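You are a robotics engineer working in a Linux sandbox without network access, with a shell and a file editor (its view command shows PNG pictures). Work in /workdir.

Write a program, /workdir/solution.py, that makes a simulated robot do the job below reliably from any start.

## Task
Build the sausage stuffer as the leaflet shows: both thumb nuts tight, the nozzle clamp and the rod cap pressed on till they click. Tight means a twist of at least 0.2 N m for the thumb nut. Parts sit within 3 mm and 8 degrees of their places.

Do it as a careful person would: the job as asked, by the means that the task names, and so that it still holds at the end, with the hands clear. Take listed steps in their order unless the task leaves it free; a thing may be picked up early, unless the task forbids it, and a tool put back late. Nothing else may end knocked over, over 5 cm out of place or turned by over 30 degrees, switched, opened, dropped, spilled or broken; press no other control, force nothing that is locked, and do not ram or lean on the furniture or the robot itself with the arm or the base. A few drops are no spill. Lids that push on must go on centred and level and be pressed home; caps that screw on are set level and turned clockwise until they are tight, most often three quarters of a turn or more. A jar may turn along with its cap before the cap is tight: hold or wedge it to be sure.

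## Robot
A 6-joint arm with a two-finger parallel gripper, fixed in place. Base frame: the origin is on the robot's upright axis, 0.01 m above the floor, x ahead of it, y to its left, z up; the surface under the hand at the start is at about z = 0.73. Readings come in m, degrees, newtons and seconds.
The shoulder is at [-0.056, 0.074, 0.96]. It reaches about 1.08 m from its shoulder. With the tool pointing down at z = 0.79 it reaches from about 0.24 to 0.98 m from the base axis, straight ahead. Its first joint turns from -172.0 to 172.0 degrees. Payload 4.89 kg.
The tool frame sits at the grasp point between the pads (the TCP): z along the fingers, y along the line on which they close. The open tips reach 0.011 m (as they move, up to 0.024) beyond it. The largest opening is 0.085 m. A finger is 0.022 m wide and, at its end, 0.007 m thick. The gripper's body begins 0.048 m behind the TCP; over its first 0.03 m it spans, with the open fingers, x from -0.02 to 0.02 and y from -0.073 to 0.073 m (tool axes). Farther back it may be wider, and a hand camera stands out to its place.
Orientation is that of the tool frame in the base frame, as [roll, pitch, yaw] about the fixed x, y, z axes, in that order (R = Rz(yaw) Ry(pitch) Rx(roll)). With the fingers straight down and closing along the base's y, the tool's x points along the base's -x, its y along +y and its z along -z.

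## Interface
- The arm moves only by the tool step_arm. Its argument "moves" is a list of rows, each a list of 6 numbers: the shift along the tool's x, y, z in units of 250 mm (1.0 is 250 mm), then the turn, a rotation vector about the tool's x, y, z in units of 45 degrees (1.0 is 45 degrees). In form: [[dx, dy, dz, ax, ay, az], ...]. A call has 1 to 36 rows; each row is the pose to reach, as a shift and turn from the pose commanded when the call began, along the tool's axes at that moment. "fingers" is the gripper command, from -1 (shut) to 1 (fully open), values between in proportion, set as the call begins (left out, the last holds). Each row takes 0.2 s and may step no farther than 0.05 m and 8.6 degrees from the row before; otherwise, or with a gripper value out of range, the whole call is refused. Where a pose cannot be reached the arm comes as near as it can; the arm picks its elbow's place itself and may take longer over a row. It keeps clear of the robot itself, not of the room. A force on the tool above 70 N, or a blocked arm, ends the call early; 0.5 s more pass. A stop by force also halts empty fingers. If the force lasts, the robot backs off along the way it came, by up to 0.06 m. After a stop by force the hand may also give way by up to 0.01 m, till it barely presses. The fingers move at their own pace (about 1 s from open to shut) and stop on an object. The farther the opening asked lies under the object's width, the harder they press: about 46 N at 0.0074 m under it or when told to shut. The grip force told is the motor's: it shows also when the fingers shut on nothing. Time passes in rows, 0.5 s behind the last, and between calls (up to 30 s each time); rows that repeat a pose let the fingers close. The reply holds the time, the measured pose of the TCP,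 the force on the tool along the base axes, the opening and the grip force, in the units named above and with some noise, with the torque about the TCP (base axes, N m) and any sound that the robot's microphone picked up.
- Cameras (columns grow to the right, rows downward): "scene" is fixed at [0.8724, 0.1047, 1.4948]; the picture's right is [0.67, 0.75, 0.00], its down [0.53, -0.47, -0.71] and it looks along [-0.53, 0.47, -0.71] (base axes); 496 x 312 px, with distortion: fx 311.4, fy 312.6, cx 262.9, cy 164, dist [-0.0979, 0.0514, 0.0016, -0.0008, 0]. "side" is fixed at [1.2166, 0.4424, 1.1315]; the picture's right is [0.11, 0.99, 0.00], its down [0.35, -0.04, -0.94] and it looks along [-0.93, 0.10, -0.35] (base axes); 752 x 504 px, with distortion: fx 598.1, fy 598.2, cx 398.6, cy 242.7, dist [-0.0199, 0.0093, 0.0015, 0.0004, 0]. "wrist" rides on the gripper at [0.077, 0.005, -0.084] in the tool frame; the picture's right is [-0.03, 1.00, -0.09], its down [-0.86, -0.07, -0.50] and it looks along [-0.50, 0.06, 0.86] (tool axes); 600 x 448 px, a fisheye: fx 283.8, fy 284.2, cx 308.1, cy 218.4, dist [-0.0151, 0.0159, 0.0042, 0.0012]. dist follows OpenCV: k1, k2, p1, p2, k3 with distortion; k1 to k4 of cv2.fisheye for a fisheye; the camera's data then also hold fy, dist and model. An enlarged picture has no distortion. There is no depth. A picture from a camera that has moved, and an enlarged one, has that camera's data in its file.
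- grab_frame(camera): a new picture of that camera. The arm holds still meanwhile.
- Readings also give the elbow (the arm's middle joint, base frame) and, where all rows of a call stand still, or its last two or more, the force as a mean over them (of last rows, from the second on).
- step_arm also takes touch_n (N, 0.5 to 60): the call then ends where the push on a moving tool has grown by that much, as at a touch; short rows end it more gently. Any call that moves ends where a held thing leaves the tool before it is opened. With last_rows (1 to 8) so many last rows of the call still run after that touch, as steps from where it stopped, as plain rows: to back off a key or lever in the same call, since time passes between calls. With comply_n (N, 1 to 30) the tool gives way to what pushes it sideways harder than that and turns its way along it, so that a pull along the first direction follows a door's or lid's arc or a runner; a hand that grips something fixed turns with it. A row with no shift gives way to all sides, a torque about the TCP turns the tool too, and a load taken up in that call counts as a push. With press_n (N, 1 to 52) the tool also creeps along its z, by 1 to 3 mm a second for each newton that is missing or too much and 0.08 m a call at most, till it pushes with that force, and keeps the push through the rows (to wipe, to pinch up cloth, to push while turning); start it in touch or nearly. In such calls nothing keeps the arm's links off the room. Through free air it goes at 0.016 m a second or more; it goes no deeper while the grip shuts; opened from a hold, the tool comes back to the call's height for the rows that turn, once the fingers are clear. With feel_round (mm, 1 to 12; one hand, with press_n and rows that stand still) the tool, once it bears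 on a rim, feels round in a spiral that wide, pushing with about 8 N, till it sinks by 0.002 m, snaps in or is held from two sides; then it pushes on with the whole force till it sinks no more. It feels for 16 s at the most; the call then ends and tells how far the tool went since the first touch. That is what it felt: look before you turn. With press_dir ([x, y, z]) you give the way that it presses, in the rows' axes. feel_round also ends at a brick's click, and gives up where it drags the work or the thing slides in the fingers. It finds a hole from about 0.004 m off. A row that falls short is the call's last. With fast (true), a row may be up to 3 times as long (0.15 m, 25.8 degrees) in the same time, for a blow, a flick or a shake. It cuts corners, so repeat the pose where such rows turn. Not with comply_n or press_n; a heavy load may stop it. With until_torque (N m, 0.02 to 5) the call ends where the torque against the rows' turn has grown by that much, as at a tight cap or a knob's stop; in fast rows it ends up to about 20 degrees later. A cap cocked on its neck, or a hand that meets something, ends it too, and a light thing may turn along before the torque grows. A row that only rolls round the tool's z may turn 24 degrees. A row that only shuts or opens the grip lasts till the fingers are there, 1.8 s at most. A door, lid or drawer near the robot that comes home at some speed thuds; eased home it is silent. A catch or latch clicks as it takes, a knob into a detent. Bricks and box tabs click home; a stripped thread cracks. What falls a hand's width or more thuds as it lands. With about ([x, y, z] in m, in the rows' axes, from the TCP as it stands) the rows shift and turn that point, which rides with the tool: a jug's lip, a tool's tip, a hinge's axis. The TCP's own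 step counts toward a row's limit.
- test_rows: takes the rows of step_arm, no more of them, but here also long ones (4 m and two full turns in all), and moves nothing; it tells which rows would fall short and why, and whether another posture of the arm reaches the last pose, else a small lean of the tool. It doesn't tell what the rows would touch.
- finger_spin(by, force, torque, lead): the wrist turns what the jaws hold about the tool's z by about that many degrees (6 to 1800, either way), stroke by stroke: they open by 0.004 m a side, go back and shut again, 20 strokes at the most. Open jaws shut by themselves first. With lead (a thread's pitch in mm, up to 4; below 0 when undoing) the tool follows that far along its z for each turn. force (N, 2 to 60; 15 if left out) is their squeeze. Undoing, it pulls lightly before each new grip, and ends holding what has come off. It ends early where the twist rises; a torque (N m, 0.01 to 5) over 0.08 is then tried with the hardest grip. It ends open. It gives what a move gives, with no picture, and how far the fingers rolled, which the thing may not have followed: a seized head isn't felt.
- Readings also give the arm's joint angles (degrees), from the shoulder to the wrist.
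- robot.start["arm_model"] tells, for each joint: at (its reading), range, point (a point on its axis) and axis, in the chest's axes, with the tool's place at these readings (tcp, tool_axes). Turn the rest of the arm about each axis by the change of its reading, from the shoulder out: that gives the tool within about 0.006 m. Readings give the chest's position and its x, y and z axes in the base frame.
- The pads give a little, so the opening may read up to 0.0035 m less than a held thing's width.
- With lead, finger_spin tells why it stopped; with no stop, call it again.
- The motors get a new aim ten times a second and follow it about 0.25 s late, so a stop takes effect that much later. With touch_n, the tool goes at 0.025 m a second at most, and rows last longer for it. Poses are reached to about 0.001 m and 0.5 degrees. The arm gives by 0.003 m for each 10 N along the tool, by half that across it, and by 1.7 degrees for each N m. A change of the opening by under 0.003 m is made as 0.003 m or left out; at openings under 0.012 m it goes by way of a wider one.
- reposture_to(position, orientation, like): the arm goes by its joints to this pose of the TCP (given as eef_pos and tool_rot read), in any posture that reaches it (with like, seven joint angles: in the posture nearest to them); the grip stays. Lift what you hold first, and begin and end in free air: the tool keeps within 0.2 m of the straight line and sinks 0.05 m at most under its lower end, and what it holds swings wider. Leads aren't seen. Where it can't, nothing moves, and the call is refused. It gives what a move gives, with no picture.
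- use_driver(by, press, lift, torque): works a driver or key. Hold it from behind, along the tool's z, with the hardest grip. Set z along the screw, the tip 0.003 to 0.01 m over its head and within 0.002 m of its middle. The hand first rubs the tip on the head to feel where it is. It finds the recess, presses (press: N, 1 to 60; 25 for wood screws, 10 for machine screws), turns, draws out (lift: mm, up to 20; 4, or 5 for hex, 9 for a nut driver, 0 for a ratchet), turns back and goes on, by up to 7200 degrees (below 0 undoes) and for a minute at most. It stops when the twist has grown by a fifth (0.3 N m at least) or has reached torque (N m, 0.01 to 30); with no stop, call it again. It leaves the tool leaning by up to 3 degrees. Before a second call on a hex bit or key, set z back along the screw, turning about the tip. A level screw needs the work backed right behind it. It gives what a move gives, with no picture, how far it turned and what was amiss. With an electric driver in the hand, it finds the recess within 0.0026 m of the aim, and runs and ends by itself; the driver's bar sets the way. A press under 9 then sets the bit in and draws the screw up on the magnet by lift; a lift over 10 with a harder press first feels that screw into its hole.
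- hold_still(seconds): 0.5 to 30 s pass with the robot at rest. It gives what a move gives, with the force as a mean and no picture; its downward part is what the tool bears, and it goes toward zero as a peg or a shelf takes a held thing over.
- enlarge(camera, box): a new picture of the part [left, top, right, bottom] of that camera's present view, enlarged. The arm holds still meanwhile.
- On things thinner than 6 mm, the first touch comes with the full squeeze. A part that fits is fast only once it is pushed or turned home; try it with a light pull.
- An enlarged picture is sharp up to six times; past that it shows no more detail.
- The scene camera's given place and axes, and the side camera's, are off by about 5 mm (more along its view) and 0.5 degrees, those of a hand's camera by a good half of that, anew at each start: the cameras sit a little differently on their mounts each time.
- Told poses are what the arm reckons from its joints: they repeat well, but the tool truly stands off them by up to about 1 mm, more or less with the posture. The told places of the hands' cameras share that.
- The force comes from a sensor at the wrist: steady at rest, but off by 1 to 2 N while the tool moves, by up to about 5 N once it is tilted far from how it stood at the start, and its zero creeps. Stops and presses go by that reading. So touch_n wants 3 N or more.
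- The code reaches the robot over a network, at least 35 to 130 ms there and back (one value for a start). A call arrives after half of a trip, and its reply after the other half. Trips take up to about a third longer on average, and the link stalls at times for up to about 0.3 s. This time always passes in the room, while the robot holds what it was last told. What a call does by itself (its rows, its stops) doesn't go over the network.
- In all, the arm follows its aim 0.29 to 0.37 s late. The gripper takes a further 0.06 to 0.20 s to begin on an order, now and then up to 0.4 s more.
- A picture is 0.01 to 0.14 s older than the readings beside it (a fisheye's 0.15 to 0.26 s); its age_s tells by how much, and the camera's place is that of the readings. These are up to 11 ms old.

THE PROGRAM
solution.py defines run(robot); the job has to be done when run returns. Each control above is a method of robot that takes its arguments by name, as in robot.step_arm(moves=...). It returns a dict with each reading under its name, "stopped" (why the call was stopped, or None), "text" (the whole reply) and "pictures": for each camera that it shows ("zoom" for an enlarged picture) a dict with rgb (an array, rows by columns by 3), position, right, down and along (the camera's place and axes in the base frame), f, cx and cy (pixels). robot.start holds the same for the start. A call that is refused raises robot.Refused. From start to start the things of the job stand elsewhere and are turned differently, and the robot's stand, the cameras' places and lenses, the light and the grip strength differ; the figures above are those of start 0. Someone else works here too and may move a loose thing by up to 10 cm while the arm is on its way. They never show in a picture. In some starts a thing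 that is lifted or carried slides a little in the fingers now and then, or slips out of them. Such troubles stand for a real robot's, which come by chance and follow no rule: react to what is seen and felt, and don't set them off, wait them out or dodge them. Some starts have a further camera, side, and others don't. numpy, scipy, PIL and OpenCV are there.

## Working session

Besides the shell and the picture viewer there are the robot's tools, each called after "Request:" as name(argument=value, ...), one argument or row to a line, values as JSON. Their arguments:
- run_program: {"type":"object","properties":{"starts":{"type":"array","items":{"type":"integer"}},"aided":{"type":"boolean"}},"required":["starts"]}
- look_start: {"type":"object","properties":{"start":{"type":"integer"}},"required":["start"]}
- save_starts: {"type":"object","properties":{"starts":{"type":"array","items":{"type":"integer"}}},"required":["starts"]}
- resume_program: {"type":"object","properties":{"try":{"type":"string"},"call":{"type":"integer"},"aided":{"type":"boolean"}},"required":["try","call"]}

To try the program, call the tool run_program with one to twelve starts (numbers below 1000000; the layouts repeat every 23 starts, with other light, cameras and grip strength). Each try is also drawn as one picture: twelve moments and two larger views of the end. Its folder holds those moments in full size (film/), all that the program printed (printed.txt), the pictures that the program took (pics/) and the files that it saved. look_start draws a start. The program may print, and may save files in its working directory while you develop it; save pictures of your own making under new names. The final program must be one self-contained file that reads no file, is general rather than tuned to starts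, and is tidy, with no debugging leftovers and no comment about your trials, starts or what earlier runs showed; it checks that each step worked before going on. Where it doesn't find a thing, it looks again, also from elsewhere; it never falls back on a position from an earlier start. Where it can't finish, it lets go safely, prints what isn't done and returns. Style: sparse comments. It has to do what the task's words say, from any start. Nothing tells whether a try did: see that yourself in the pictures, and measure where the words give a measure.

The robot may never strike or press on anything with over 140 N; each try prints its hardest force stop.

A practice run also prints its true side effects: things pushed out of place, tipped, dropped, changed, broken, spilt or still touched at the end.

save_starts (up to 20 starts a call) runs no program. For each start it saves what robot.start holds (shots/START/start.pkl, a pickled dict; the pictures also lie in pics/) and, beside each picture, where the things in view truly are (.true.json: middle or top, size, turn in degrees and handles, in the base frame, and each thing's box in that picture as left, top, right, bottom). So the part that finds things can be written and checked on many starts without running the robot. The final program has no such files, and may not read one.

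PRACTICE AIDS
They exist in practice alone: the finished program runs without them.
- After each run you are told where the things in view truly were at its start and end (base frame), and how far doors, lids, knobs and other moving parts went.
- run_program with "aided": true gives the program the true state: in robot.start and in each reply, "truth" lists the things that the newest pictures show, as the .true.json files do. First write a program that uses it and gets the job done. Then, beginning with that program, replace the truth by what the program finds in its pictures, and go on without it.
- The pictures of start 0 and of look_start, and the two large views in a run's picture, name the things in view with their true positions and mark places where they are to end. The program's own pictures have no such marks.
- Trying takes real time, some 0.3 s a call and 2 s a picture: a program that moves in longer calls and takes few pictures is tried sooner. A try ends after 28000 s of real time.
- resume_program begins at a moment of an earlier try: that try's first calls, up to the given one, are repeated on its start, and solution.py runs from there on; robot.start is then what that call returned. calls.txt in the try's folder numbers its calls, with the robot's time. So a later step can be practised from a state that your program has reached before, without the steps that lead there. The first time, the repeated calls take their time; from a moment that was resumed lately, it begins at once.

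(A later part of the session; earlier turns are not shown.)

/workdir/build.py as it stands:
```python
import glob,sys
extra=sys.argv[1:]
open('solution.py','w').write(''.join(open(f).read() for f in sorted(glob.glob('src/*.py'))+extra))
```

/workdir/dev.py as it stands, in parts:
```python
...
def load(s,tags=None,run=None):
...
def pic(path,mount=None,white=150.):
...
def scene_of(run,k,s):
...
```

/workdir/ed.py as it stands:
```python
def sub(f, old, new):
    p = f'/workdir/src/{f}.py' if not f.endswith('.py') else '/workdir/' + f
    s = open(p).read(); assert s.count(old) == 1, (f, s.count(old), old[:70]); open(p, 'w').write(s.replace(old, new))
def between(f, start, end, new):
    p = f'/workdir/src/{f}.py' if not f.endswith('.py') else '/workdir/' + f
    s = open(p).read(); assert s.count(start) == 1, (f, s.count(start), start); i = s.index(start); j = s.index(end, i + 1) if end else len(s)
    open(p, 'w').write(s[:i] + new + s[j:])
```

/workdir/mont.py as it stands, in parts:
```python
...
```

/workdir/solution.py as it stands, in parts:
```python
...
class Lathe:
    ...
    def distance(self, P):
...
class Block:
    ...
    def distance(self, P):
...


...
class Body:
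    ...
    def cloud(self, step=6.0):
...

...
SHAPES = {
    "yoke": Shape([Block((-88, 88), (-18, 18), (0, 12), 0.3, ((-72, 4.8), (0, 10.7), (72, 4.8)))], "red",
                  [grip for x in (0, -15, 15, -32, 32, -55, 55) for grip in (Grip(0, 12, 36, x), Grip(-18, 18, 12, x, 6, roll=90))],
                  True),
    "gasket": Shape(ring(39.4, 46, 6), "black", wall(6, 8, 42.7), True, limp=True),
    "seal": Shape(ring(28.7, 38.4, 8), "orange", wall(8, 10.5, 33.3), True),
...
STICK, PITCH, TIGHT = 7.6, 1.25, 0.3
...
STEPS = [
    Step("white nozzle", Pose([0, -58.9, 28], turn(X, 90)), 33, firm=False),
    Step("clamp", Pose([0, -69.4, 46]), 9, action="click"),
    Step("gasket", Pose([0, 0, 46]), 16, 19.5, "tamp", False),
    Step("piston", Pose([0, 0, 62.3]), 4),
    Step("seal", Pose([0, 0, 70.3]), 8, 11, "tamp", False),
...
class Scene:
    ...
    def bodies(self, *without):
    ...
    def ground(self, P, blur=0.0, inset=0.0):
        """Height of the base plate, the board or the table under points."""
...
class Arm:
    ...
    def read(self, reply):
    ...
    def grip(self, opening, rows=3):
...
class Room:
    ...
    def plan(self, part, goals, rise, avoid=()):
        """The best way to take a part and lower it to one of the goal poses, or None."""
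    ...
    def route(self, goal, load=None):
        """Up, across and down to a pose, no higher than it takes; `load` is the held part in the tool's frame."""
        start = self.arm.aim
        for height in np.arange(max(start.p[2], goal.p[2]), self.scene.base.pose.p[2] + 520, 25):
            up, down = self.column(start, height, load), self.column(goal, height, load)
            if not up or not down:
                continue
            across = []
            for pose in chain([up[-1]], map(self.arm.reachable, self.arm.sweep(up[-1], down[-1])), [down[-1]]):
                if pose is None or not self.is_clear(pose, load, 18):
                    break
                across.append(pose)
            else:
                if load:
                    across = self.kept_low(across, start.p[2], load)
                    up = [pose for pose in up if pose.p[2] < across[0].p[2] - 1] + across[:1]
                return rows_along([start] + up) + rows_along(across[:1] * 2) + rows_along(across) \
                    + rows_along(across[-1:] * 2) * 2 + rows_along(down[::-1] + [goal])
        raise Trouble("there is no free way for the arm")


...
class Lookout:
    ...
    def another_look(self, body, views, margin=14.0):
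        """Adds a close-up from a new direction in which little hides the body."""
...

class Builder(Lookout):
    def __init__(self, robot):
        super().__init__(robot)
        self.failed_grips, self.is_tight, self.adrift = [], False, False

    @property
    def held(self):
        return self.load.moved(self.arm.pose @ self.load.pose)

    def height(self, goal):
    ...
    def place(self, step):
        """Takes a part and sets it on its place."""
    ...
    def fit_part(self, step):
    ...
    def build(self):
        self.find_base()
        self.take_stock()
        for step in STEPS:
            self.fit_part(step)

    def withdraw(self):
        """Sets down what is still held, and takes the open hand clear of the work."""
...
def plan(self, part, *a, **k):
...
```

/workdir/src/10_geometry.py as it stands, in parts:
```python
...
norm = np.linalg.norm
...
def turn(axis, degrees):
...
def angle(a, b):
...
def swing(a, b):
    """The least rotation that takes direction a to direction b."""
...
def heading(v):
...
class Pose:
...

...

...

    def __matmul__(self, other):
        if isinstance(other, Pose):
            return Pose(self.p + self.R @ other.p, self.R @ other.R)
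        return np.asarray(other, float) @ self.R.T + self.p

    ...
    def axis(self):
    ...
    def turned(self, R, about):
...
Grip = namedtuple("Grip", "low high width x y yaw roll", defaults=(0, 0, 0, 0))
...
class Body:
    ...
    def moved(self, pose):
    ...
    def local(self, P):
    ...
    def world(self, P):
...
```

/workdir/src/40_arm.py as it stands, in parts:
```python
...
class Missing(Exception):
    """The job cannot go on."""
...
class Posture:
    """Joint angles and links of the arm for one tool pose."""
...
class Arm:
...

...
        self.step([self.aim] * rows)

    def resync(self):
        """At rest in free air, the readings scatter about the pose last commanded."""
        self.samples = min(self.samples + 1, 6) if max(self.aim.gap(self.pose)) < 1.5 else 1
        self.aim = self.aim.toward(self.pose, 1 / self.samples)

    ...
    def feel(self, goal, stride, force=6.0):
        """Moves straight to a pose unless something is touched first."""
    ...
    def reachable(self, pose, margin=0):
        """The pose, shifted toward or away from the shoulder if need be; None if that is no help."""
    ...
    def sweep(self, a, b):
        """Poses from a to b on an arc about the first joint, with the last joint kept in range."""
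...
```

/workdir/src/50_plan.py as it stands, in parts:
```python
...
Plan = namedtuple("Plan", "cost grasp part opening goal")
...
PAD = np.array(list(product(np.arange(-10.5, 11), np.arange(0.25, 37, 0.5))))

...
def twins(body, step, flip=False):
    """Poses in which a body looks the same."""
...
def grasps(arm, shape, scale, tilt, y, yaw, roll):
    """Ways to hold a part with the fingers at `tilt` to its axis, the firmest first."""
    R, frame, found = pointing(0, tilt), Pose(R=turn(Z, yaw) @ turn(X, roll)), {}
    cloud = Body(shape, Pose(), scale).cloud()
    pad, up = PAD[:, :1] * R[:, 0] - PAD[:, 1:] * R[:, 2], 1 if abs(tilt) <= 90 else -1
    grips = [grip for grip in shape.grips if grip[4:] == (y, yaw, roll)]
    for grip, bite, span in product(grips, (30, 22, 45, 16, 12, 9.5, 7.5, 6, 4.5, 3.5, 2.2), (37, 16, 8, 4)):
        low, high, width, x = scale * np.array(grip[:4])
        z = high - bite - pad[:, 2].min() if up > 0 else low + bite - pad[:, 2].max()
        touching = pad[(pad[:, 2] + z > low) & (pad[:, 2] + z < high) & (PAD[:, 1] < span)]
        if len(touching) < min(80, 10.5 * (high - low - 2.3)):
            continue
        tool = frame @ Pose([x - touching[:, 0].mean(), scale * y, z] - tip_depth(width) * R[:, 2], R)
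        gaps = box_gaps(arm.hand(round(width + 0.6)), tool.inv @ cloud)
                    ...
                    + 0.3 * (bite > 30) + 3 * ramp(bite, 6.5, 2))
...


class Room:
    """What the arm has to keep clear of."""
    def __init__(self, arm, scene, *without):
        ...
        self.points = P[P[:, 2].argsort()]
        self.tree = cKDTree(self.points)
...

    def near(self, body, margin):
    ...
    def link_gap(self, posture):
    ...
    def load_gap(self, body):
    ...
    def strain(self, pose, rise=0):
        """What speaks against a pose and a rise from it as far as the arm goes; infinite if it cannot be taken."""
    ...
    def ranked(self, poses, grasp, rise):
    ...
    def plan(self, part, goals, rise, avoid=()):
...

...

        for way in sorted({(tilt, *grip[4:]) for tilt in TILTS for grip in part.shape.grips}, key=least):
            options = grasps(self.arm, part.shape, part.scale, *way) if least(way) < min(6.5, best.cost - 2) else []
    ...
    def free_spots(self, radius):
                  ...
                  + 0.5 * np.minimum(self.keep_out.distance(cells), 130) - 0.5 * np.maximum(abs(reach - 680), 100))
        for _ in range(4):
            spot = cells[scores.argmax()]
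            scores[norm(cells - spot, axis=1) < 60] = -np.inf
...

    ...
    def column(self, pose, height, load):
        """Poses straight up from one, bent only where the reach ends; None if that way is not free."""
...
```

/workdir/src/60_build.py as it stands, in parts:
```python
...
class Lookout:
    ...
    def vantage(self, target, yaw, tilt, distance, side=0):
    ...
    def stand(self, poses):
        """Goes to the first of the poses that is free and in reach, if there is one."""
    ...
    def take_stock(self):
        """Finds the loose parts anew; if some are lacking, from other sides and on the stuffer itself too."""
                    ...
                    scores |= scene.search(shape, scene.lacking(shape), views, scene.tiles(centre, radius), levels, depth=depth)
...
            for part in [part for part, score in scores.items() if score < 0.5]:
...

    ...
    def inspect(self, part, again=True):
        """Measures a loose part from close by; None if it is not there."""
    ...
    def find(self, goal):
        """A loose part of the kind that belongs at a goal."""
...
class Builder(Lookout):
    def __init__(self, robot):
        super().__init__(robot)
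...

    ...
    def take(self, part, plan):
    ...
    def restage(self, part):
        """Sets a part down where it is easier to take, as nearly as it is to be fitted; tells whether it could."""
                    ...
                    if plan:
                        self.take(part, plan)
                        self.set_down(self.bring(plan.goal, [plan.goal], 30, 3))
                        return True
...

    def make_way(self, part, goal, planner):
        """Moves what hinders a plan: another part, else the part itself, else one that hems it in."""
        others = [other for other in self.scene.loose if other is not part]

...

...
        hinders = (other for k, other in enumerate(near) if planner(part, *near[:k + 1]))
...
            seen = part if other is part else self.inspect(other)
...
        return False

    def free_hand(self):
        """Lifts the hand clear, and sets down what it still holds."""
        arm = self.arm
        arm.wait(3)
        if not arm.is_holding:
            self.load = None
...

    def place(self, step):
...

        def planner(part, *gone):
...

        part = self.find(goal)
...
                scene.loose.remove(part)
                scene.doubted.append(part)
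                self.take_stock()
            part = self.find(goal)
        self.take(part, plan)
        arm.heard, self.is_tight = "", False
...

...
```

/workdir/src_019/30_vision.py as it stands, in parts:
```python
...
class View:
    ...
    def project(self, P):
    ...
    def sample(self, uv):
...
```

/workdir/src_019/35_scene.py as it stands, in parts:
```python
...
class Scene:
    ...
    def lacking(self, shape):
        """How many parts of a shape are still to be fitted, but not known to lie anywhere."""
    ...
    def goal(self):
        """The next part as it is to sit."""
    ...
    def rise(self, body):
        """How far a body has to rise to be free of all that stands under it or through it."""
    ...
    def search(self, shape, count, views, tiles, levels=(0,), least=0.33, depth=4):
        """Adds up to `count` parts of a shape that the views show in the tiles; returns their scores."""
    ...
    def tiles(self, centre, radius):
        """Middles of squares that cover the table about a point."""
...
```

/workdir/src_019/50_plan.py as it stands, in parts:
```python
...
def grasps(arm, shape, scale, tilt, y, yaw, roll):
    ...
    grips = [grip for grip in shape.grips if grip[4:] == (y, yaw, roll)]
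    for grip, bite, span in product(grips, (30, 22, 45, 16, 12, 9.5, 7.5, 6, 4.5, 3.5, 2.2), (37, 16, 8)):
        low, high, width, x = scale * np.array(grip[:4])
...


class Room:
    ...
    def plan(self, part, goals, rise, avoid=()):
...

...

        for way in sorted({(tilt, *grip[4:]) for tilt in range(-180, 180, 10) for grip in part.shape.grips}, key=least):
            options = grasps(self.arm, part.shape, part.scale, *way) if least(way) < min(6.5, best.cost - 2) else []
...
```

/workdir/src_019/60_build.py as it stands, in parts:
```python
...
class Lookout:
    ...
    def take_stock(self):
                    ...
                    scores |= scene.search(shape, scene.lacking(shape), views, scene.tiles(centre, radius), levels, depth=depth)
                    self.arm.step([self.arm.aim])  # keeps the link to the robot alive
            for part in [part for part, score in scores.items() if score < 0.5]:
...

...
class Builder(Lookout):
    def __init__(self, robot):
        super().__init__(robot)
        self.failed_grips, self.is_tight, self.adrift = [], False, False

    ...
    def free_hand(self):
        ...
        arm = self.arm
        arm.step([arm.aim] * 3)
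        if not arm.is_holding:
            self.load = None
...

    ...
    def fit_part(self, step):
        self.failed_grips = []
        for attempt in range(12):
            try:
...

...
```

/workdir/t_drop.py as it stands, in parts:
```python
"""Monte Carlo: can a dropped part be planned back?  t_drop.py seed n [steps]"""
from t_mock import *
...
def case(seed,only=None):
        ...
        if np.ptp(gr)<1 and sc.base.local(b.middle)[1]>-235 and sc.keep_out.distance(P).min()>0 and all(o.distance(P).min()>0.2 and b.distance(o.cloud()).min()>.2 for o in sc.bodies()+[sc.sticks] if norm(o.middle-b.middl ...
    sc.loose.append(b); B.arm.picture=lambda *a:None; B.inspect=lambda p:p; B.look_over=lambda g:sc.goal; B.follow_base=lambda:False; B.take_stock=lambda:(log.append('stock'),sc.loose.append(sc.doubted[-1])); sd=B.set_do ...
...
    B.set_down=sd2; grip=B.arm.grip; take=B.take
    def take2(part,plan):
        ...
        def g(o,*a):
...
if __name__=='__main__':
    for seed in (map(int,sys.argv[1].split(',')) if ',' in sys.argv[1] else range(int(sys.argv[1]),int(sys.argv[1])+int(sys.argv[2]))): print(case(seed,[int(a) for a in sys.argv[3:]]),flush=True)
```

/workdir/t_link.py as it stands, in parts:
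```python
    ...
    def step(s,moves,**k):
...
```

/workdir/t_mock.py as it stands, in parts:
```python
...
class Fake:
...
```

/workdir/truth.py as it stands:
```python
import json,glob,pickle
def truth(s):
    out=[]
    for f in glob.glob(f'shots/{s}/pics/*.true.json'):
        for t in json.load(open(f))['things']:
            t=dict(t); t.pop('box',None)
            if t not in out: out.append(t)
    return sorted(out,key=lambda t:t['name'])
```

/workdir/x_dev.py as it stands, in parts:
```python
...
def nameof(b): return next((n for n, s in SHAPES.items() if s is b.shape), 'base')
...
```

```bash
cd /workdir; export OMP_NUM_THREADS=1 OPENBLAS_NUM_THREADS=1; python3 - <<'E'
from ed import *
sub('50_plan', "(37, 16, 8)):", "(37, 16, 8, 4)):")
sub('50_plan', "for tilt in range(-180, 180, 10) for grip", "for tilt in TILTS for grip")
sub('50_plan', "PAD = np.array(", "TILTS = (*range(-180, 180, 10), -5, 5)\nPAD = np.array(")
sub('50_plan', """        self.tree = cKDTree(self.points)
""", """        self.tree = cKDTree(self.points)
        self.gaps, self.strain = cache(self.gaps), cache(self.strain)
""")
sub('10_geometry', """    def __matmul__(self, other):
        if isinstance(other, Pose):""", """    def __hash__(self):
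        return hash(self.p.tobytes() + self.R.tobytes())

    def __eq__(self, other):
        return hash(self) == hash(other)

    def __matmul__(self, other):
        if isinstance(other, Pose):""")
between('60_build', "    def make_way(self", "    def free_hand(", '''    def make_way(self, part, goal, planner):
        """Moves what hinders a plan: another part, else the part itself, else one that hems it in."""
        others = [other for other in self.scene.loose if other is not part]

        def nearest(*bodies):
            gaps = {other: min(norm((other.middle - body.middle)[:2]) for body in bodies) - (other.top - part.foot)
                    for other in others}
            return sorted((other for other in others if gaps[other] < part.extent + 110), key=gaps.get)

        near = nearest(part, goal)[:5]
        hinders = (other for k, other in enumerate(near) if planner(part, *near[:k + 1]))
        for other in chain(islice(hinders, 1), [part], nearest(part)[:2]):
            self.arm.wait()
            seen = part if other is part else self.inspect(other)
            if not seen or self.restage(seen):
                return seen is not None
        return False

''')
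between('60_build', """        for _ in range(4):
            part = self.find(goal)""", "        self.take(part, plan)\n        arm.heard", '''        part = self.find(goal)
        while not (plan := planner(part)):
            self.dead_ends += 1
            if self.dead_ends > 8:
                raise Missing(f"there is no way to bring the {step.name} to its place")
            if self.dead_ends % 4 == 0 or not self.make_way(part, goal, planner):
                scene.loose.remove(part)
                scene.doubted.append(part)
                self.take_stock()
            part = self.find(goal)
''')
sub('60_build', "self.failed_grips, self.is_tight, self.adrift = [], False, False", "self.failed_grips, self.dead_ends = [], 0\n        self.is_tight = self.adrift = False")
sub('60_build', "        self.failed_grips = []\n        for attempt", "        self.failed_grips, self.dead_ends = [], 0\n        for attempt")
sub('60_build', "self.arm.step([self.arm.aim])  # keeps the link to the robot alive", "self.arm.wait()")
sub('60_build', "        arm.step([arm.aim] * 3)\n        if not arm.is_holding", "        arm.wait(3)\n        if not arm.is_holding")
sub('40_arm', "    def resync(self):", '''    def wait(self, rows=1):
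        """Holds the pose, which renews the readings and keeps the link alive."""
        self.step([self.aim] * rows)

    def resync(self):''')
sub('t_drop.py', "B.follow_base=lambda:False;", """B.follow_base=lambda:False; B.take_stock=lambda:(log.append('stock'),sc.loose.append(sc.doubted[-1])); sd=B.set_down
    def sd2(pose):
        sd(pose); q=sc.loose[-1]
        if 20<angle(q.pose.axis,Z)<80 or (q.shape.two_way and 100<angle(q.pose.axis,Z)<160):
            f=q.foot; q=q.moved(q.pose.turned(swing(q.pose.axis,Z*np.sign(q.pose.axis[2])),q.middle)); sc.loose[-1]=q+(f-2-q.foot)*Z
    B.set_down=sd2;""")
sub('t_drop.py', "    for seed in range(int(sys.argv[1]),int(sys.argv[1])+int(sys.argv[2])):", "    for seed in (map(int,sys.argv[1].split(',')) if ',' in sys.argv[1] else range(int(sys.argv[1]),int(sys.argv[1])+int(sys.argv[2]))):")
E
(timeout 540 python3 t_drop.py 38,62,63,73,89,129,130,169,212,259,327 0 > a1.txt 2>&1 &  (python3 t_link.py 019_start17; timeout 400 python3 t_drop.py 194,315,50,156 0) > a2.txt 2>&1; wait); cat a1.txt a2.txt | cut -c1-420
```

```text
38 s2 9 yoke at [141, -20, 18] tilt 90: ok ['yoke 4.1/22', 'yoke 8.4/6'] 21s
62 s4 12 washer at [-123, -54, 1] tilt 0: ok ['washe 15.7/2'] 8s
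63 s4 11 washer at [125, -54, 1] tilt 0: ok ['washe 14.1/2'] 8s
73 s6 9 yoke at [145, 29, 18] tilt 90: ok ['yoke 3.1/22', 'yoke 5.6/8'] 14s
89 s7 11 washer at [121, -66, 1] tilt 0: ok ['washe 13.6/2'] 7s
129 s4 7 sleeve at [128, -20, 9] tilt 90: FAIL there is no free way for the arm ['sleev 8.0/22'] 32s
130 s6 9 yoke at [124, -40, 18] tilt 90: ok ['yoke 3.5/16', 'yoke 5.9/8'] 14s
169 s7 9 yoke at [194, 44, 6] tilt 0: FAIL there is no way to bring the yoke to its ['nut 2.7/12', 'washe 9.0/4', 'stock', 'stock', 'stock', 'stock', 'stock', 'stock'] 21s
212 s0 11 washer at [122, -32, 1] tilt 0: FAIL there is no way to bring the washer to i ['stock', 'stock', 'stock', 'stock', 'stock', 'stock', 'stock', 'stock'] 242s
259 s2 11 washer at [124, -55, 1] tilt 0: ok ['washe 14.2/2'] 8s
019_start17 [(83, 18), (74, 6), (104, 9), (111, 4)] 0: white 4.9 | clamp 5.0 | gaske 4.4 | pisto 2.3 | seal 11.8 | disc 6.9 | barre 7.2 | sleev 4.0 | sleev 9.2 | yoke 5.0 | bush 4.4 | washe 5.4 | washe 5.5 | nut 3.0 | nut 3.0 | buffe 3.5 | palm  3.6 | cap 3.9 | blue  2.5 | yello 2.3 calls 483 rows 3597 69s
194 s7 17 cap at [19, -127, 10] tilt 90: FAIL there is no way to bring the cap to its  ['stock', 'stock', 'stock', 'stock', 'stock', 'stock', 'stock', 'stock'] 147s
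```

```bash
cd /workdir; export OMP_NUM_THREADS=1 OPENBLAS_NUM_THREADS=1; cat > t.py <<'E'
from t_drop import *
old=Room.route
def route(self,goal,load=None):
    try: return old(self,goal,load)
    except Trouble:
        arm=self.arm; start=arm.aim; print('start',self.scene.base.local(start.p),start.axis,'goal',self.scene.base.local(goal.p),goal.axis, Posture(arm,start).roll, Posture(arm,goal).roll)
        for height in np.arange(max(start.p[2], goal.p[2]), self.scene.base.pose.p[2] + 520, 50):
            up, down = self.column(start, height, load), self.column(goal, height, load)
            print(height,bool(up),bool(down))
            if up and down: print([p and (round(min(self.gaps(p,arm.width))),round(self.link_gap(Posture(arm,p))),round(self.load_gap(load.moved(p@load.pose)))) for p in map(arm.reachable,arm.sweep(up[-1],down[-1]))])
        for z in range(0,300,40):
            p=arm.reachable(start+z*Z); print(z,p and ((p.p-start.p).round(),self.gaps(p,arm.width),self.link_gap(Posture(arm,p)),self.load_gap(load.moved(p@load.pose))))
        raise
Room.route=route
print(case(129))
E
cat > t2.py <<'E'
from t_drop import *
class Stop(Exception): pass
def mw(B,part,goal,planner):
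    sc,arm=B.scene,B.arm; room=Room(arm,sc,part); picks=twins(part,15)
    print(nameof(part),sc.base.local(part.middle),heading(part.pose.R[:,0])-heading(sc.base.pose.R[:,0]),norm((part.middle-arm.origin)[:2]),sc.rise(part),[(nameof(o),sc.base.local(o.middle).round().tolist()) for o in sc.loose if norm(o.middle-part.middle)<130])
    for way in sorted({(t,*g[4:]) for t in TILTS for g in part.shape.grips}):
        o=grasps(arm,part.shape,part.scale,*way)
        if not o: continue
        s=room.ranked(picks,o[0],sc.rise(part))
        if not s: continue
        best=max(((min(min(room.gaps(p@g.tool+h*Z,g.width+8)[0]-.3,room.gaps(p@g.tool+h*Z,g.width+8)[1]-3.5) for h in (0,55,115,175)),p,g) for c,p in s[:6] for g in o[:12]),key=lambda x:x[0])
        print(way,len(o),len(s),round(best[0],1),[np.round(room.gaps(best[1]@best[2].tool+h*Z,best[2].width+8),1).tolist() for h in (0,55,115,175)])
    raise Stop
Builder.make_way=mw
for s in (169,212):
    try: case(s)
    except Stop: pass
E
(timeout 250 python3 t.py > a1.txt 2>&1 & timeout 250 python3 t2.py > a2.txt 2>&1; wait); cat a1.txt a2.txt | cut -c1-260
```

```text
start [ -38.08 -278.59  320.84] [-0. -0. -1.] goal [137.8    8.19  58.51] [-0.04 -0.17 -0.98] 36.92582691075859 -27.25986143664487
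1048.1000000000001 True False
1098.1000000000001 True False
1148.1000000000001 True False
1198.1000000000001 True False
1248.1000000000001 True False
Traceback (most recent call last):
  File "/workdir/t.py", line 4, in route
    try: return old(self,goal,load)
                ~~~^^^^^^^^^^^^^^^^
  File "/workdir/src/50_plan.py", line 232, in route
    raise Trouble("there is no free way for the arm")
dev.Trouble: there is no free way for the arm

During handling of the above exception, another exception occurred:

Traceback (most recent call last):
  File "/workdir/t.py", line 15, in <module>
    print(case(129))
          ~~~~^^^^^
  File "/workdir/t_drop.py", line 36, in case
    try: B.place(st)
         ~~~~~~~^^^^
  File "/workdir/src/60_build.py", line 420, in place
    if self.dead_ends % 4 == 0 or not self.make_way(part, goal, planner):
                                      ~~~~~~~~~~~~~^^^^^^^^^^^^^^^^^^^^^
  File "/workdir/src/60_build.py", line 385, in make_way
    if not seen or self.restage(seen):
                   ~~~~~~~~~~~~^^^^^^
  File "/workdir/src/60_build.py", line 366, in restage
    self.take(part, plan)
    ~~~~~~~~~^^^^^^^^^^^^
  File "/workdir/t_drop.py", line 33, in take2
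    try: take(part,plan)
         ~~~~^^^^^^^^^^^
  File "/workdir/src/60_build.py", line 227, in take
    self.travel(tool + back, rest=5)
    ~~~~~~~~~~~^^^^^^^^^^^^^^^^^^^^^
  File "/workdir/src/60_build.py", line 13, in travel
    self.arm.go(Room(self.arm, self.scene).route(goal, self.load), rest)
                ~~~~~~~~~~~~~~~~~~~~~~~~~~~~~~~~^^^^^^^^^^^^^^^^^
  File "/workdir/t.py", line 12, in route
    p=arm.reachable(start+z*Z); print(z,p and ((p.p-start.p).round(),self.gaps(p,arm.width),self.link_gap(Posture(arm,p)),self.load_gap(load.moved(p@load.pose))))
                                                                                                                                        ^^^^^^^^^^
AttributeError: 'NoneType' object has no attribute 'moved'
yoke [193.9  43.5   6. ] 143.46596954105883 954.7849722250835 0 [('yoke', [194.0, 44.0, 6.0])]
washer [121.78 -32.15   1.5 ] -4.658913007599683 762.8196182392111 11.35842176644121 [('washer', [122.0, -32.0, 1.0])]
(-60, 0, 0, 0) 27 5 -3.8 [[-3.5, 3.7], [37.3, 58.7], [25.5, 52.6], [99.0, 99.0]]
(-50, 0, 0, 0) 25 9 -5.2 [[-4.9, 13.7], [32.8, 55.6], [25.8, 46.5], [99.0, 99.0]]
(-40, 0, 0, 0) 22 10 -5.1 [[-4.8, 19.6], [25.6, 34.8], [23.2, 37.5], [99.0, 99.0]]
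(-30, 0, 0, 0) 21 14 -3.9 [[-3.6, 26.3], [18.2, 21.2], [15.0, 16.9], [28.2, 57.1]]
(-20, 0, 0, 0) 18 12 -3.4 [[-3.1, 30.6], [27.9, 4.2], [26.0, 27.2], [103.0, 99.1]]
(-10, 0, 0, 0) 14 5 -2.4 [[-1.5, 30.8], [28.0, 1.1], [24.2, 20.3], [34.4, 57.0]]
(10, 0, 0, 0) 14 5 -1.8 [[-1.5, 30.8], [28.0, 7.6], [24.2, 20.3], [34.4, 57.0]]
(20, 0, 0, 0) 18 11 -3.4 [[-3.1, 30.6], [27.9, 17.5], [26.0, 27.2], [99.0, 99.0]]
(30, 0, 0, 0) 21 14 -9.0 [[-8.7, 20.1], [29.1, 29.3], [21.4, 29.3], [99.0, 99.0]]
(40, 0, 0, 0) 22 11 -10.7 [[-10.4, 7.8], [29.6, 45.7], [21.5, 35.4], [99.0, 99.0]]
(50, 0, 0, 0) 25 9 -19.3 [[-16.3, -15.8], [17.5, 15.4], [7.3, 12.8], [23.3, 48.8]]
(60, 0, 0, 0) 27 5 -41.0 [[-3.5, -37.5], [37.3, 17.5], [25.5, 52.6], [99.0, 99.0]]
```

```bash
cd /workdir && export OMP_NUM_THREADS=1 OPENBLAS_NUM_THREADS=1; python3 - <<'E'
from dev import *
ims=[]
for s in range(8,20):
    arm,sc=scene_of(f'019_start{s}',0,0)
    f=f'runs/019_start{s}/pics/000_side.png'
    if not os.path.exists(f): f=f.replace('side','scene')
    v=pic(f); at=Pose([0,150,-9],turn(X,-22))
    u,w=np.meshgrid(np.linspace(-240,330,480),np.linspace(330,0,280))
    P=sc.base.world(at@np.stack([u,0*u,w],-1).reshape(-1,3))
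    im=v.sample(v.project(P).reshape(280,480,2))[...,::-1]; im=np.clip(im*220/np.percentile(im,90),0,255).astype('uint8').copy()
    cv2.putText(im,str(s),(5,20),0,.7,(0,0,255),2); ims.append(im)
cv2.imwrite('v/a.png',np.vstack([np.hstack(ims[i:i+4]) for i in (0,4,8)]))
E
```

```text
(no output)
```

View /workdir/v/a.png

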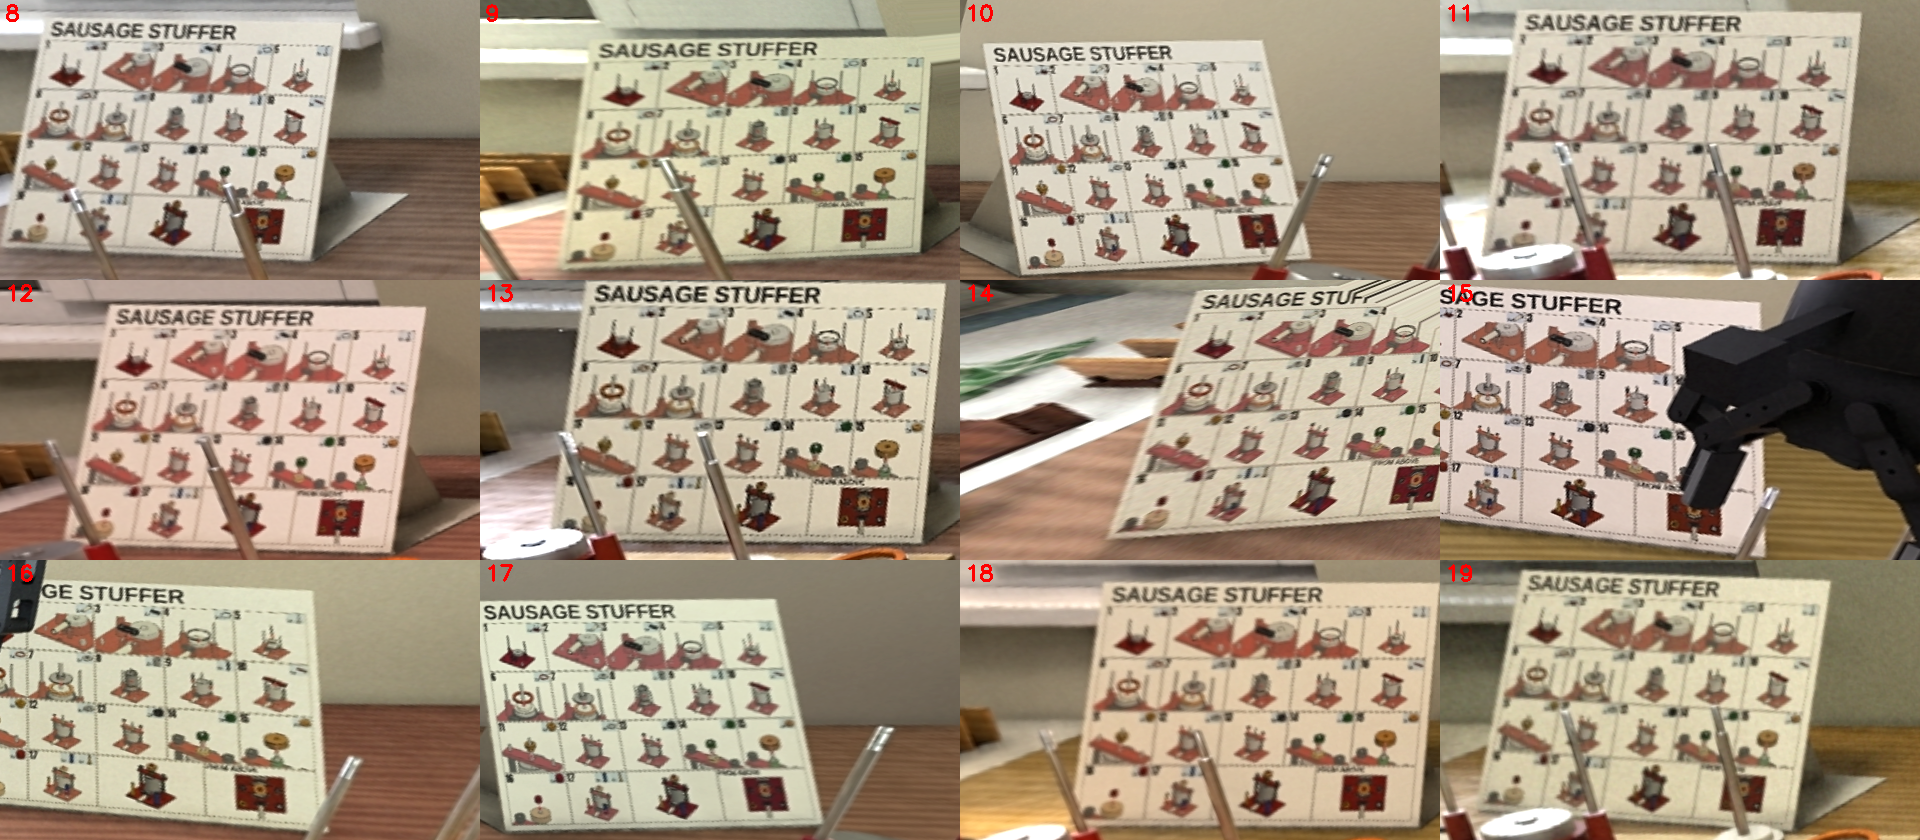

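```bash
cd /workdir; export OMP_NUM_THREADS=1 OPENBLAS_NUM_THREADS=1; python3 - <<'E'
from ed import *
sub('50_plan', """        for height in np.arange(max(start.p[2], goal.p[2]), self.scene.base.pose.p[2] + 520, 25):
            up, down = self.column(start, height, load), self.column(goal, height, load)
""", """        level = max(start.p[2], goal.p[2])
        for height in chain(np.arange(level, self.scene.base.pose.p[2] + 520, 25), np.arange(level - 25, goal.p[2], -25)):
            up, down = self.column(start, max(height, level), load), self.column(goal, height, load)
""")
sub('50_plan', "                if load:\n", "                if load and height >= level:\n")
sub('60_build', """            self.fit_part(step)
""", """            self.fit_part(step)
            print(f"{step.name}: {RESULTS.get(step.action, 'in place')}")
""")
sub('60_build', "class Builder(Lookout):\n", """RESULTS = {"click": "clicked home", "screw": f"tightened to {TIGHT} N m"}


class Builder(Lookout):
""")
E
python3 build.py; python3 - <<'E'
import ast,re,collections
s=open('/workdir/solution.py').read(); t=ast.parse(s); c=collections.Counter(re.findall(r'\w+',s))
for n in ast.walk(t):
    if isinstance(n,(ast.FunctionDef,ast.ClassDef)) and c[n.name]<2 and not n.name.startswith('__'): print('unused def',n.name)
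    if isinstance(n,ast.Name) and isinstance(n.ctx,ast.Store) and c[n.id]<2: print('unused',n.id)
    if isinstance(n,ast.Attribute) and isinstance(n.ctx,ast.Store) and len(re.findall(r'\.'+n.attr+r'\b',s))<2: print('unused attr',n.attr)
    if isinstance(n,ast.FunctionDef):
        loads={m.id for m in ast.walk(n) if isinstance(m,ast.Name) and isinstance(m.ctx,ast.Load)}
        for v in {m.id for m in ast.walk(n) if isinstance(m,ast.Name) and isinstance(m.ctx,ast.Store)}|{a.arg for a in n.args.args}:
            if v not in loads and v not in('_','self'): print(n.name,'local',v)
print(len(s.splitlines()),[ (i+1,len(l)) for i,l in enumerate(s.splitlines()) if len(l)>120])
E
cat > t_move.py <<'E'
"""Monte Carlo: a part moved by someone by up to 100 mm.  t_move.py seed n"""
from t_mock import *
def case(seed):
    rng=np.random.default_rng(seed); s=int(rng.integers(8,20)); k=int(rng.integers(20))
    arm,sc=scene_of(f'019_start{s}',k,0); r=Fake(arm.robot.start); B=Builder(r); B.scene=sc; log=[]; st=STEPS[k]
    old=[b for b in sc.loose if b.shape is SHAPES[st.name]]
    for o in old: sc.loose.remove(o)
    o=old[rng.integers(len(old))]; o=o.moved(o.pose.turned(swing(o.pose.axis,Z),o.middle)) if angle(o.pose.axis,Z)<30 else o
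    for _ in range(500):
        b=o+turn(Z,rng.uniform(0,360))@X*rng.uniform(30,100); P=b.cloud(); gr=sc.ground(P)
        b+=(gr-P[:,2]).max()*Z; P=b.cloud(); L=sc.base.local(P)
        if np.ptp(gr)<1 and L[:,1].min()>-245 and L[:,0].min()>-425 and L[:,2].min()<3 and sc.keep_out.distance(P).min()>0 and all(q.distance(P).min()>4 and b.distance(q.cloud()).min()>4 for q in sc.bodies()+[sc.sticks] if norm(q.middle-b.middle)<b.extent+1.5*q.extent): break
    else: return f'{seed} skipped'
    sc.loose.append(b); B.arm.picture=lambda *a:None; B.inspect=lambda p:(B.another_look(p,[]),p)[1]; B.look_over=lambda g:sc.goal; B.follow_base=lambda:False; grip=B.arm.grip; take=B.take
    def stock(): raise Missing('stock')
    B.take_stock=stock
    def take2(part,plan):
        log.append('%s %.1f/%.0f'%(nameof(part)[:5],plan.cost,plan.grasp.bite))
        def g(o,*a):
            if o<plan.grasp.width: r.hold=plan.grasp.width
            grip(o,*a)
        B.arm.grip=g
        try: take(part,plan)
        finally: B.arm.grip=grip
    B.take=take2; t=time.time(); res='ok'
    try: B.place(st)
    except (Trouble,Missing) as e: res='FAIL '+str(e)[:40]
    return f'{seed} s{s} {k} {st.name} at {sc.base.local(b.middle).round().astype(int).tolist()} r {norm((b.middle-arm.origin)[:2]):.0f}: {res} {log} {time.time()-t:.0f}s'
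if __name__=='__main__':
    for seed in (map(int,sys.argv[1].split(',')) if ',' in sys.argv[1] else range(int(sys.argv[1]),int(sys.argv[1])+int(sys.argv[2]))): print(case(seed),flush=True)
E
(timeout 100 python3 t_move.py 0 8 > a1.txt 2>&1 & python3 t_mock.py 6 > a2.txt 2>&1; wait); cat a1.txt a2.txt | cut -c1-400
```

```text
outline local fine
blocks local fine
1907 [(365, 132), (757, 125), (790, 122), (1232, 122), (1326, 122), (1419, 121), (1460, 128), (1476, 123), (1480, 126), (1661, 126), (1764, 121)]
0 s18 12 washer at [189, -129, 2] r 760: ok ['washe 10.9/2'] 8s
1 s13 10 bush at [217, -77, 10] r 796: ok ['bush 4.3/8'] 4s
2 s18 5 disc at [-261, -6, 9] r 544: ok ['disc 7.0/12'] 5s
3 s17 1 clamp at [86, -129, 6] r 717: ok ['clamp 4.2/10'] 1s
4 s16 18 blue nozzle at [-383, -206, 31] r 365: ok ['blue  2.9/22'] 3s
5 s16 16 palm grip at [-116, -167, 9] r 469: ok ['palm  3.6/12'] 1s
6 s13 10 bush at [247, -70, 10] r 822: ok ['bush 4.3/8'] 4s
7 s19 12 washer at [214, -180, 2] r 742: ok ['washe 10.9/2'] 8s
6: white 5.0 | clamp 4.5 | poke | gaske 4.4 | NOPOKE | NOPOKE | NOPOKE | poke | NOPOKE | poke | poke | poke | pisto 2.2 | seal 14.2 | poke | poke | poke | poke | poke | poke | poke | poke | disc 7.0 | barre 7.1 | sleev 4.2 | sleev 4.2 | yoke 4.8 | bush 7.0 | washe 6.0 | washe 6.0 | nut 2.9 | nut 2.9 | buffe 3.6 | palm  4.0 | cap 3.6 | poke | blue  2.6 | yello 2.3 calls 486 rows 3578 67s
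```

```bash
cd /workdir; awk 'length>120{print FILENAME":"FNR": "$0}' src/*.py
```

```text
src/20_kit.py:32:                   [grip for x in (0, -15, 15, -32, 32, -55, 55) for grip in (Grip(0, 12, 36, x), Grip(-18, 18, 12, x, 6, roll=90))],
src/35_scene.py:55:         self.loose, self.fitted = ([part.moved(motion @ part.pose) for part in parts] for parts in (self.loose, self.fitted))
src/35_scene.py:88:                 [turn(X, 25 * i) @ turn(Y, step * j) for i, j in ((k, 0), (-k, 0), (0, k), (0, -k))] for k in range(1, 6)]
src/50_plan.py:124:                     best = min(best, (cost + self.strain(pose @ grasp.tool, rise), pose, opening), key=lambda way: way[0])
src/50_plan.py:218:         for height in chain(np.arange(level, self.scene.base.pose.p[2] + 520, 25), np.arange(level - 25, goal.p[2], -25)):
src/60_build.py:71:             if self.stand(arm.reachable(self.vantage(target, bearing + yaw, tilt, distance + more)) for more in (0, 50)):
src/60_build.py:112:                     scores |= scene.search(shape, scene.lacking(shape), views, scene.tiles(centre, radius), levels, depth=depth)
src/60_build.py:128:             poses = [self.vantage(body.middle, facing_now + yaw, tilt, body.extent + far, side) for far in (200, 270, 350)]
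src/60_build.py:132:                 options += [(6 * share + abs(yaw) / 100 + abs(tilt + 5) / 60 + 0.6 * k, pose) for k, pose in enumerate(poses)]
src/60_build.py:313:                 if height < self.height(goal) - 1 and not arm.feel(arm.aim + (height - self.height(goal)) * Z, stride, force):
src/60_build.py:416:             return Room(arm, scene, part, *gone).plan(part, [pose + drop * Z for pose in goals], rise, self.failed_grips)
```

```bash
cd /workdir; export OMP_NUM_THREADS=1 OPENBLAS_NUM_THREADS=1; python3 - <<'E'
from ed import *
sub('20_kit', "-55, 55) for grip in (Grip(0, 12, 36, x), Grip(-18, 18, 12, x, 6, roll=90))],\n                  True),", "-55, 55)\n                   for grip in (Grip(0, 12, 36, x), Grip(-18, 18, 12, x, 6, roll=90))], True),")
sub('35_scene', "        self.loose, self.fitted = ([part.moved(motion @ part.pose) for part in parts] for parts in (self.loose, self.fitted))\n",
"        self.loose = [part.moved(motion @ part.pose) for part in self.loose]\n        self.fitted = [part.moved(motion @ part.pose) for part in self.fitted]\n")
sub('35_scene', "(0, k), (0, -k))] for k in range(1, 6)]", "(0, k), (0, -k))]\n                for k in range(1, 6)]")
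sub('50_plan', "                    best = min(best, (cost + self.strain(pose @ grasp.tool, rise), pose, opening), key=lambda way: way[0])\n",
"                    cost += self.strain(pose @ grasp.tool, rise)\n                    best = min(best, (cost, pose, opening), key=lambda way: way[0])\n")
sub('50_plan', """        level = max(start.p[2], goal.p[2])
        for height in chain(np.arange(level, self.scene.base.pose.p[2] + 520, 25),""", """        level, ceiling = max(start.p[2], goal.p[2]), self.scene.base.pose.p[2] + 520
        for height in chain(np.arange(level, ceiling, 25),""")
sub('60_build', "            if self.stand(arm.reachable(self.vantage(target, bearing + yaw, tilt, distance + more)) for more in (0, 50)):\n",
"            poses = [self.vantage(target, bearing + yaw, tilt, distance + more) for more in (0, 50)]\n            if self.stand(map(arm.reachable, poses)):\n")
sub('60_build', "                    scores |= scene.search(shape, scene.lacking(shape), views, scene.tiles(centre, radius), levels, depth=depth)\n",
"                    tiles = scene.tiles(centre, radius)\n                    scores |= scene.search(shape, scene.lacking(shape), views, tiles, levels, depth=depth)\n")
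sub('60_build', "body.extent + far, side) for far in (200, 270, 350)]", "body.extent + far, side)\n                     for far in (200, 270, 350)]")
sub('60_build', "                options += [(6 * share + abs(yaw) / 100 + abs(tilt + 5) / 60 + 0.6 * k, pose) for k, pose in enumerate(poses)]\n",
"                cost = 6 * share + abs(yaw) / 100 + abs(tilt + 5) / 60\n                options += [(cost + 0.6 * k, pose) for k, pose in enumerate(poses)]\n")
sub('60_build', "                if height < self.height(goal) - 1 and not arm.feel(arm.aim + (height - self.height(goal)) * Z, stride, force):\n",
"                way = height - self.height(goal)\n                if way < -1 and not arm.feel(arm.aim + way * Z, stride, force):\n")
sub('60_build', "            return Room(arm, scene, part, *gone).plan(part, [pose + drop * Z for pose in goals], rise, self.failed_grips)\n",
"            room = Room(arm, scene, part, *gone)\n            return room.plan(part, [pose + drop * Z for pose in goals], rise, self.failed_grips)\n")
E
awk 'length>120{print FILENAME":"FNR}' src/*.py; python3 t_mock.py 4 | cut -c1-500 && python3 build.py && python3 -c "import solution" && cp -r src src_020; (nohup python3 t_move.py 10 700 > mc2.txt 2>&1 &)
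```

```text
4: white 4.9 | clamp 3.3 | poke | gaske 4.4 | NOPOKE | NOPOKE | NOPOKE | poke | NOPOKE | poke | poke | poke | pisto 2.9 | seal 13.0 | poke | poke | poke | NOPOKE | poke | poke | poke | poke | disc 7.0 | barre 7.1 | sleev 4.2 | sleev 4.2 | yoke 5.3 | bush 4.3 | washe 5.9 | washe 5.8 | nut 3.9 | nut 3.3 | buffe 3.8 | palm  3.6 | cap 3.6 | poke | blue  2.4 | yello 2.2 calls 490 rows 3655 66s
```

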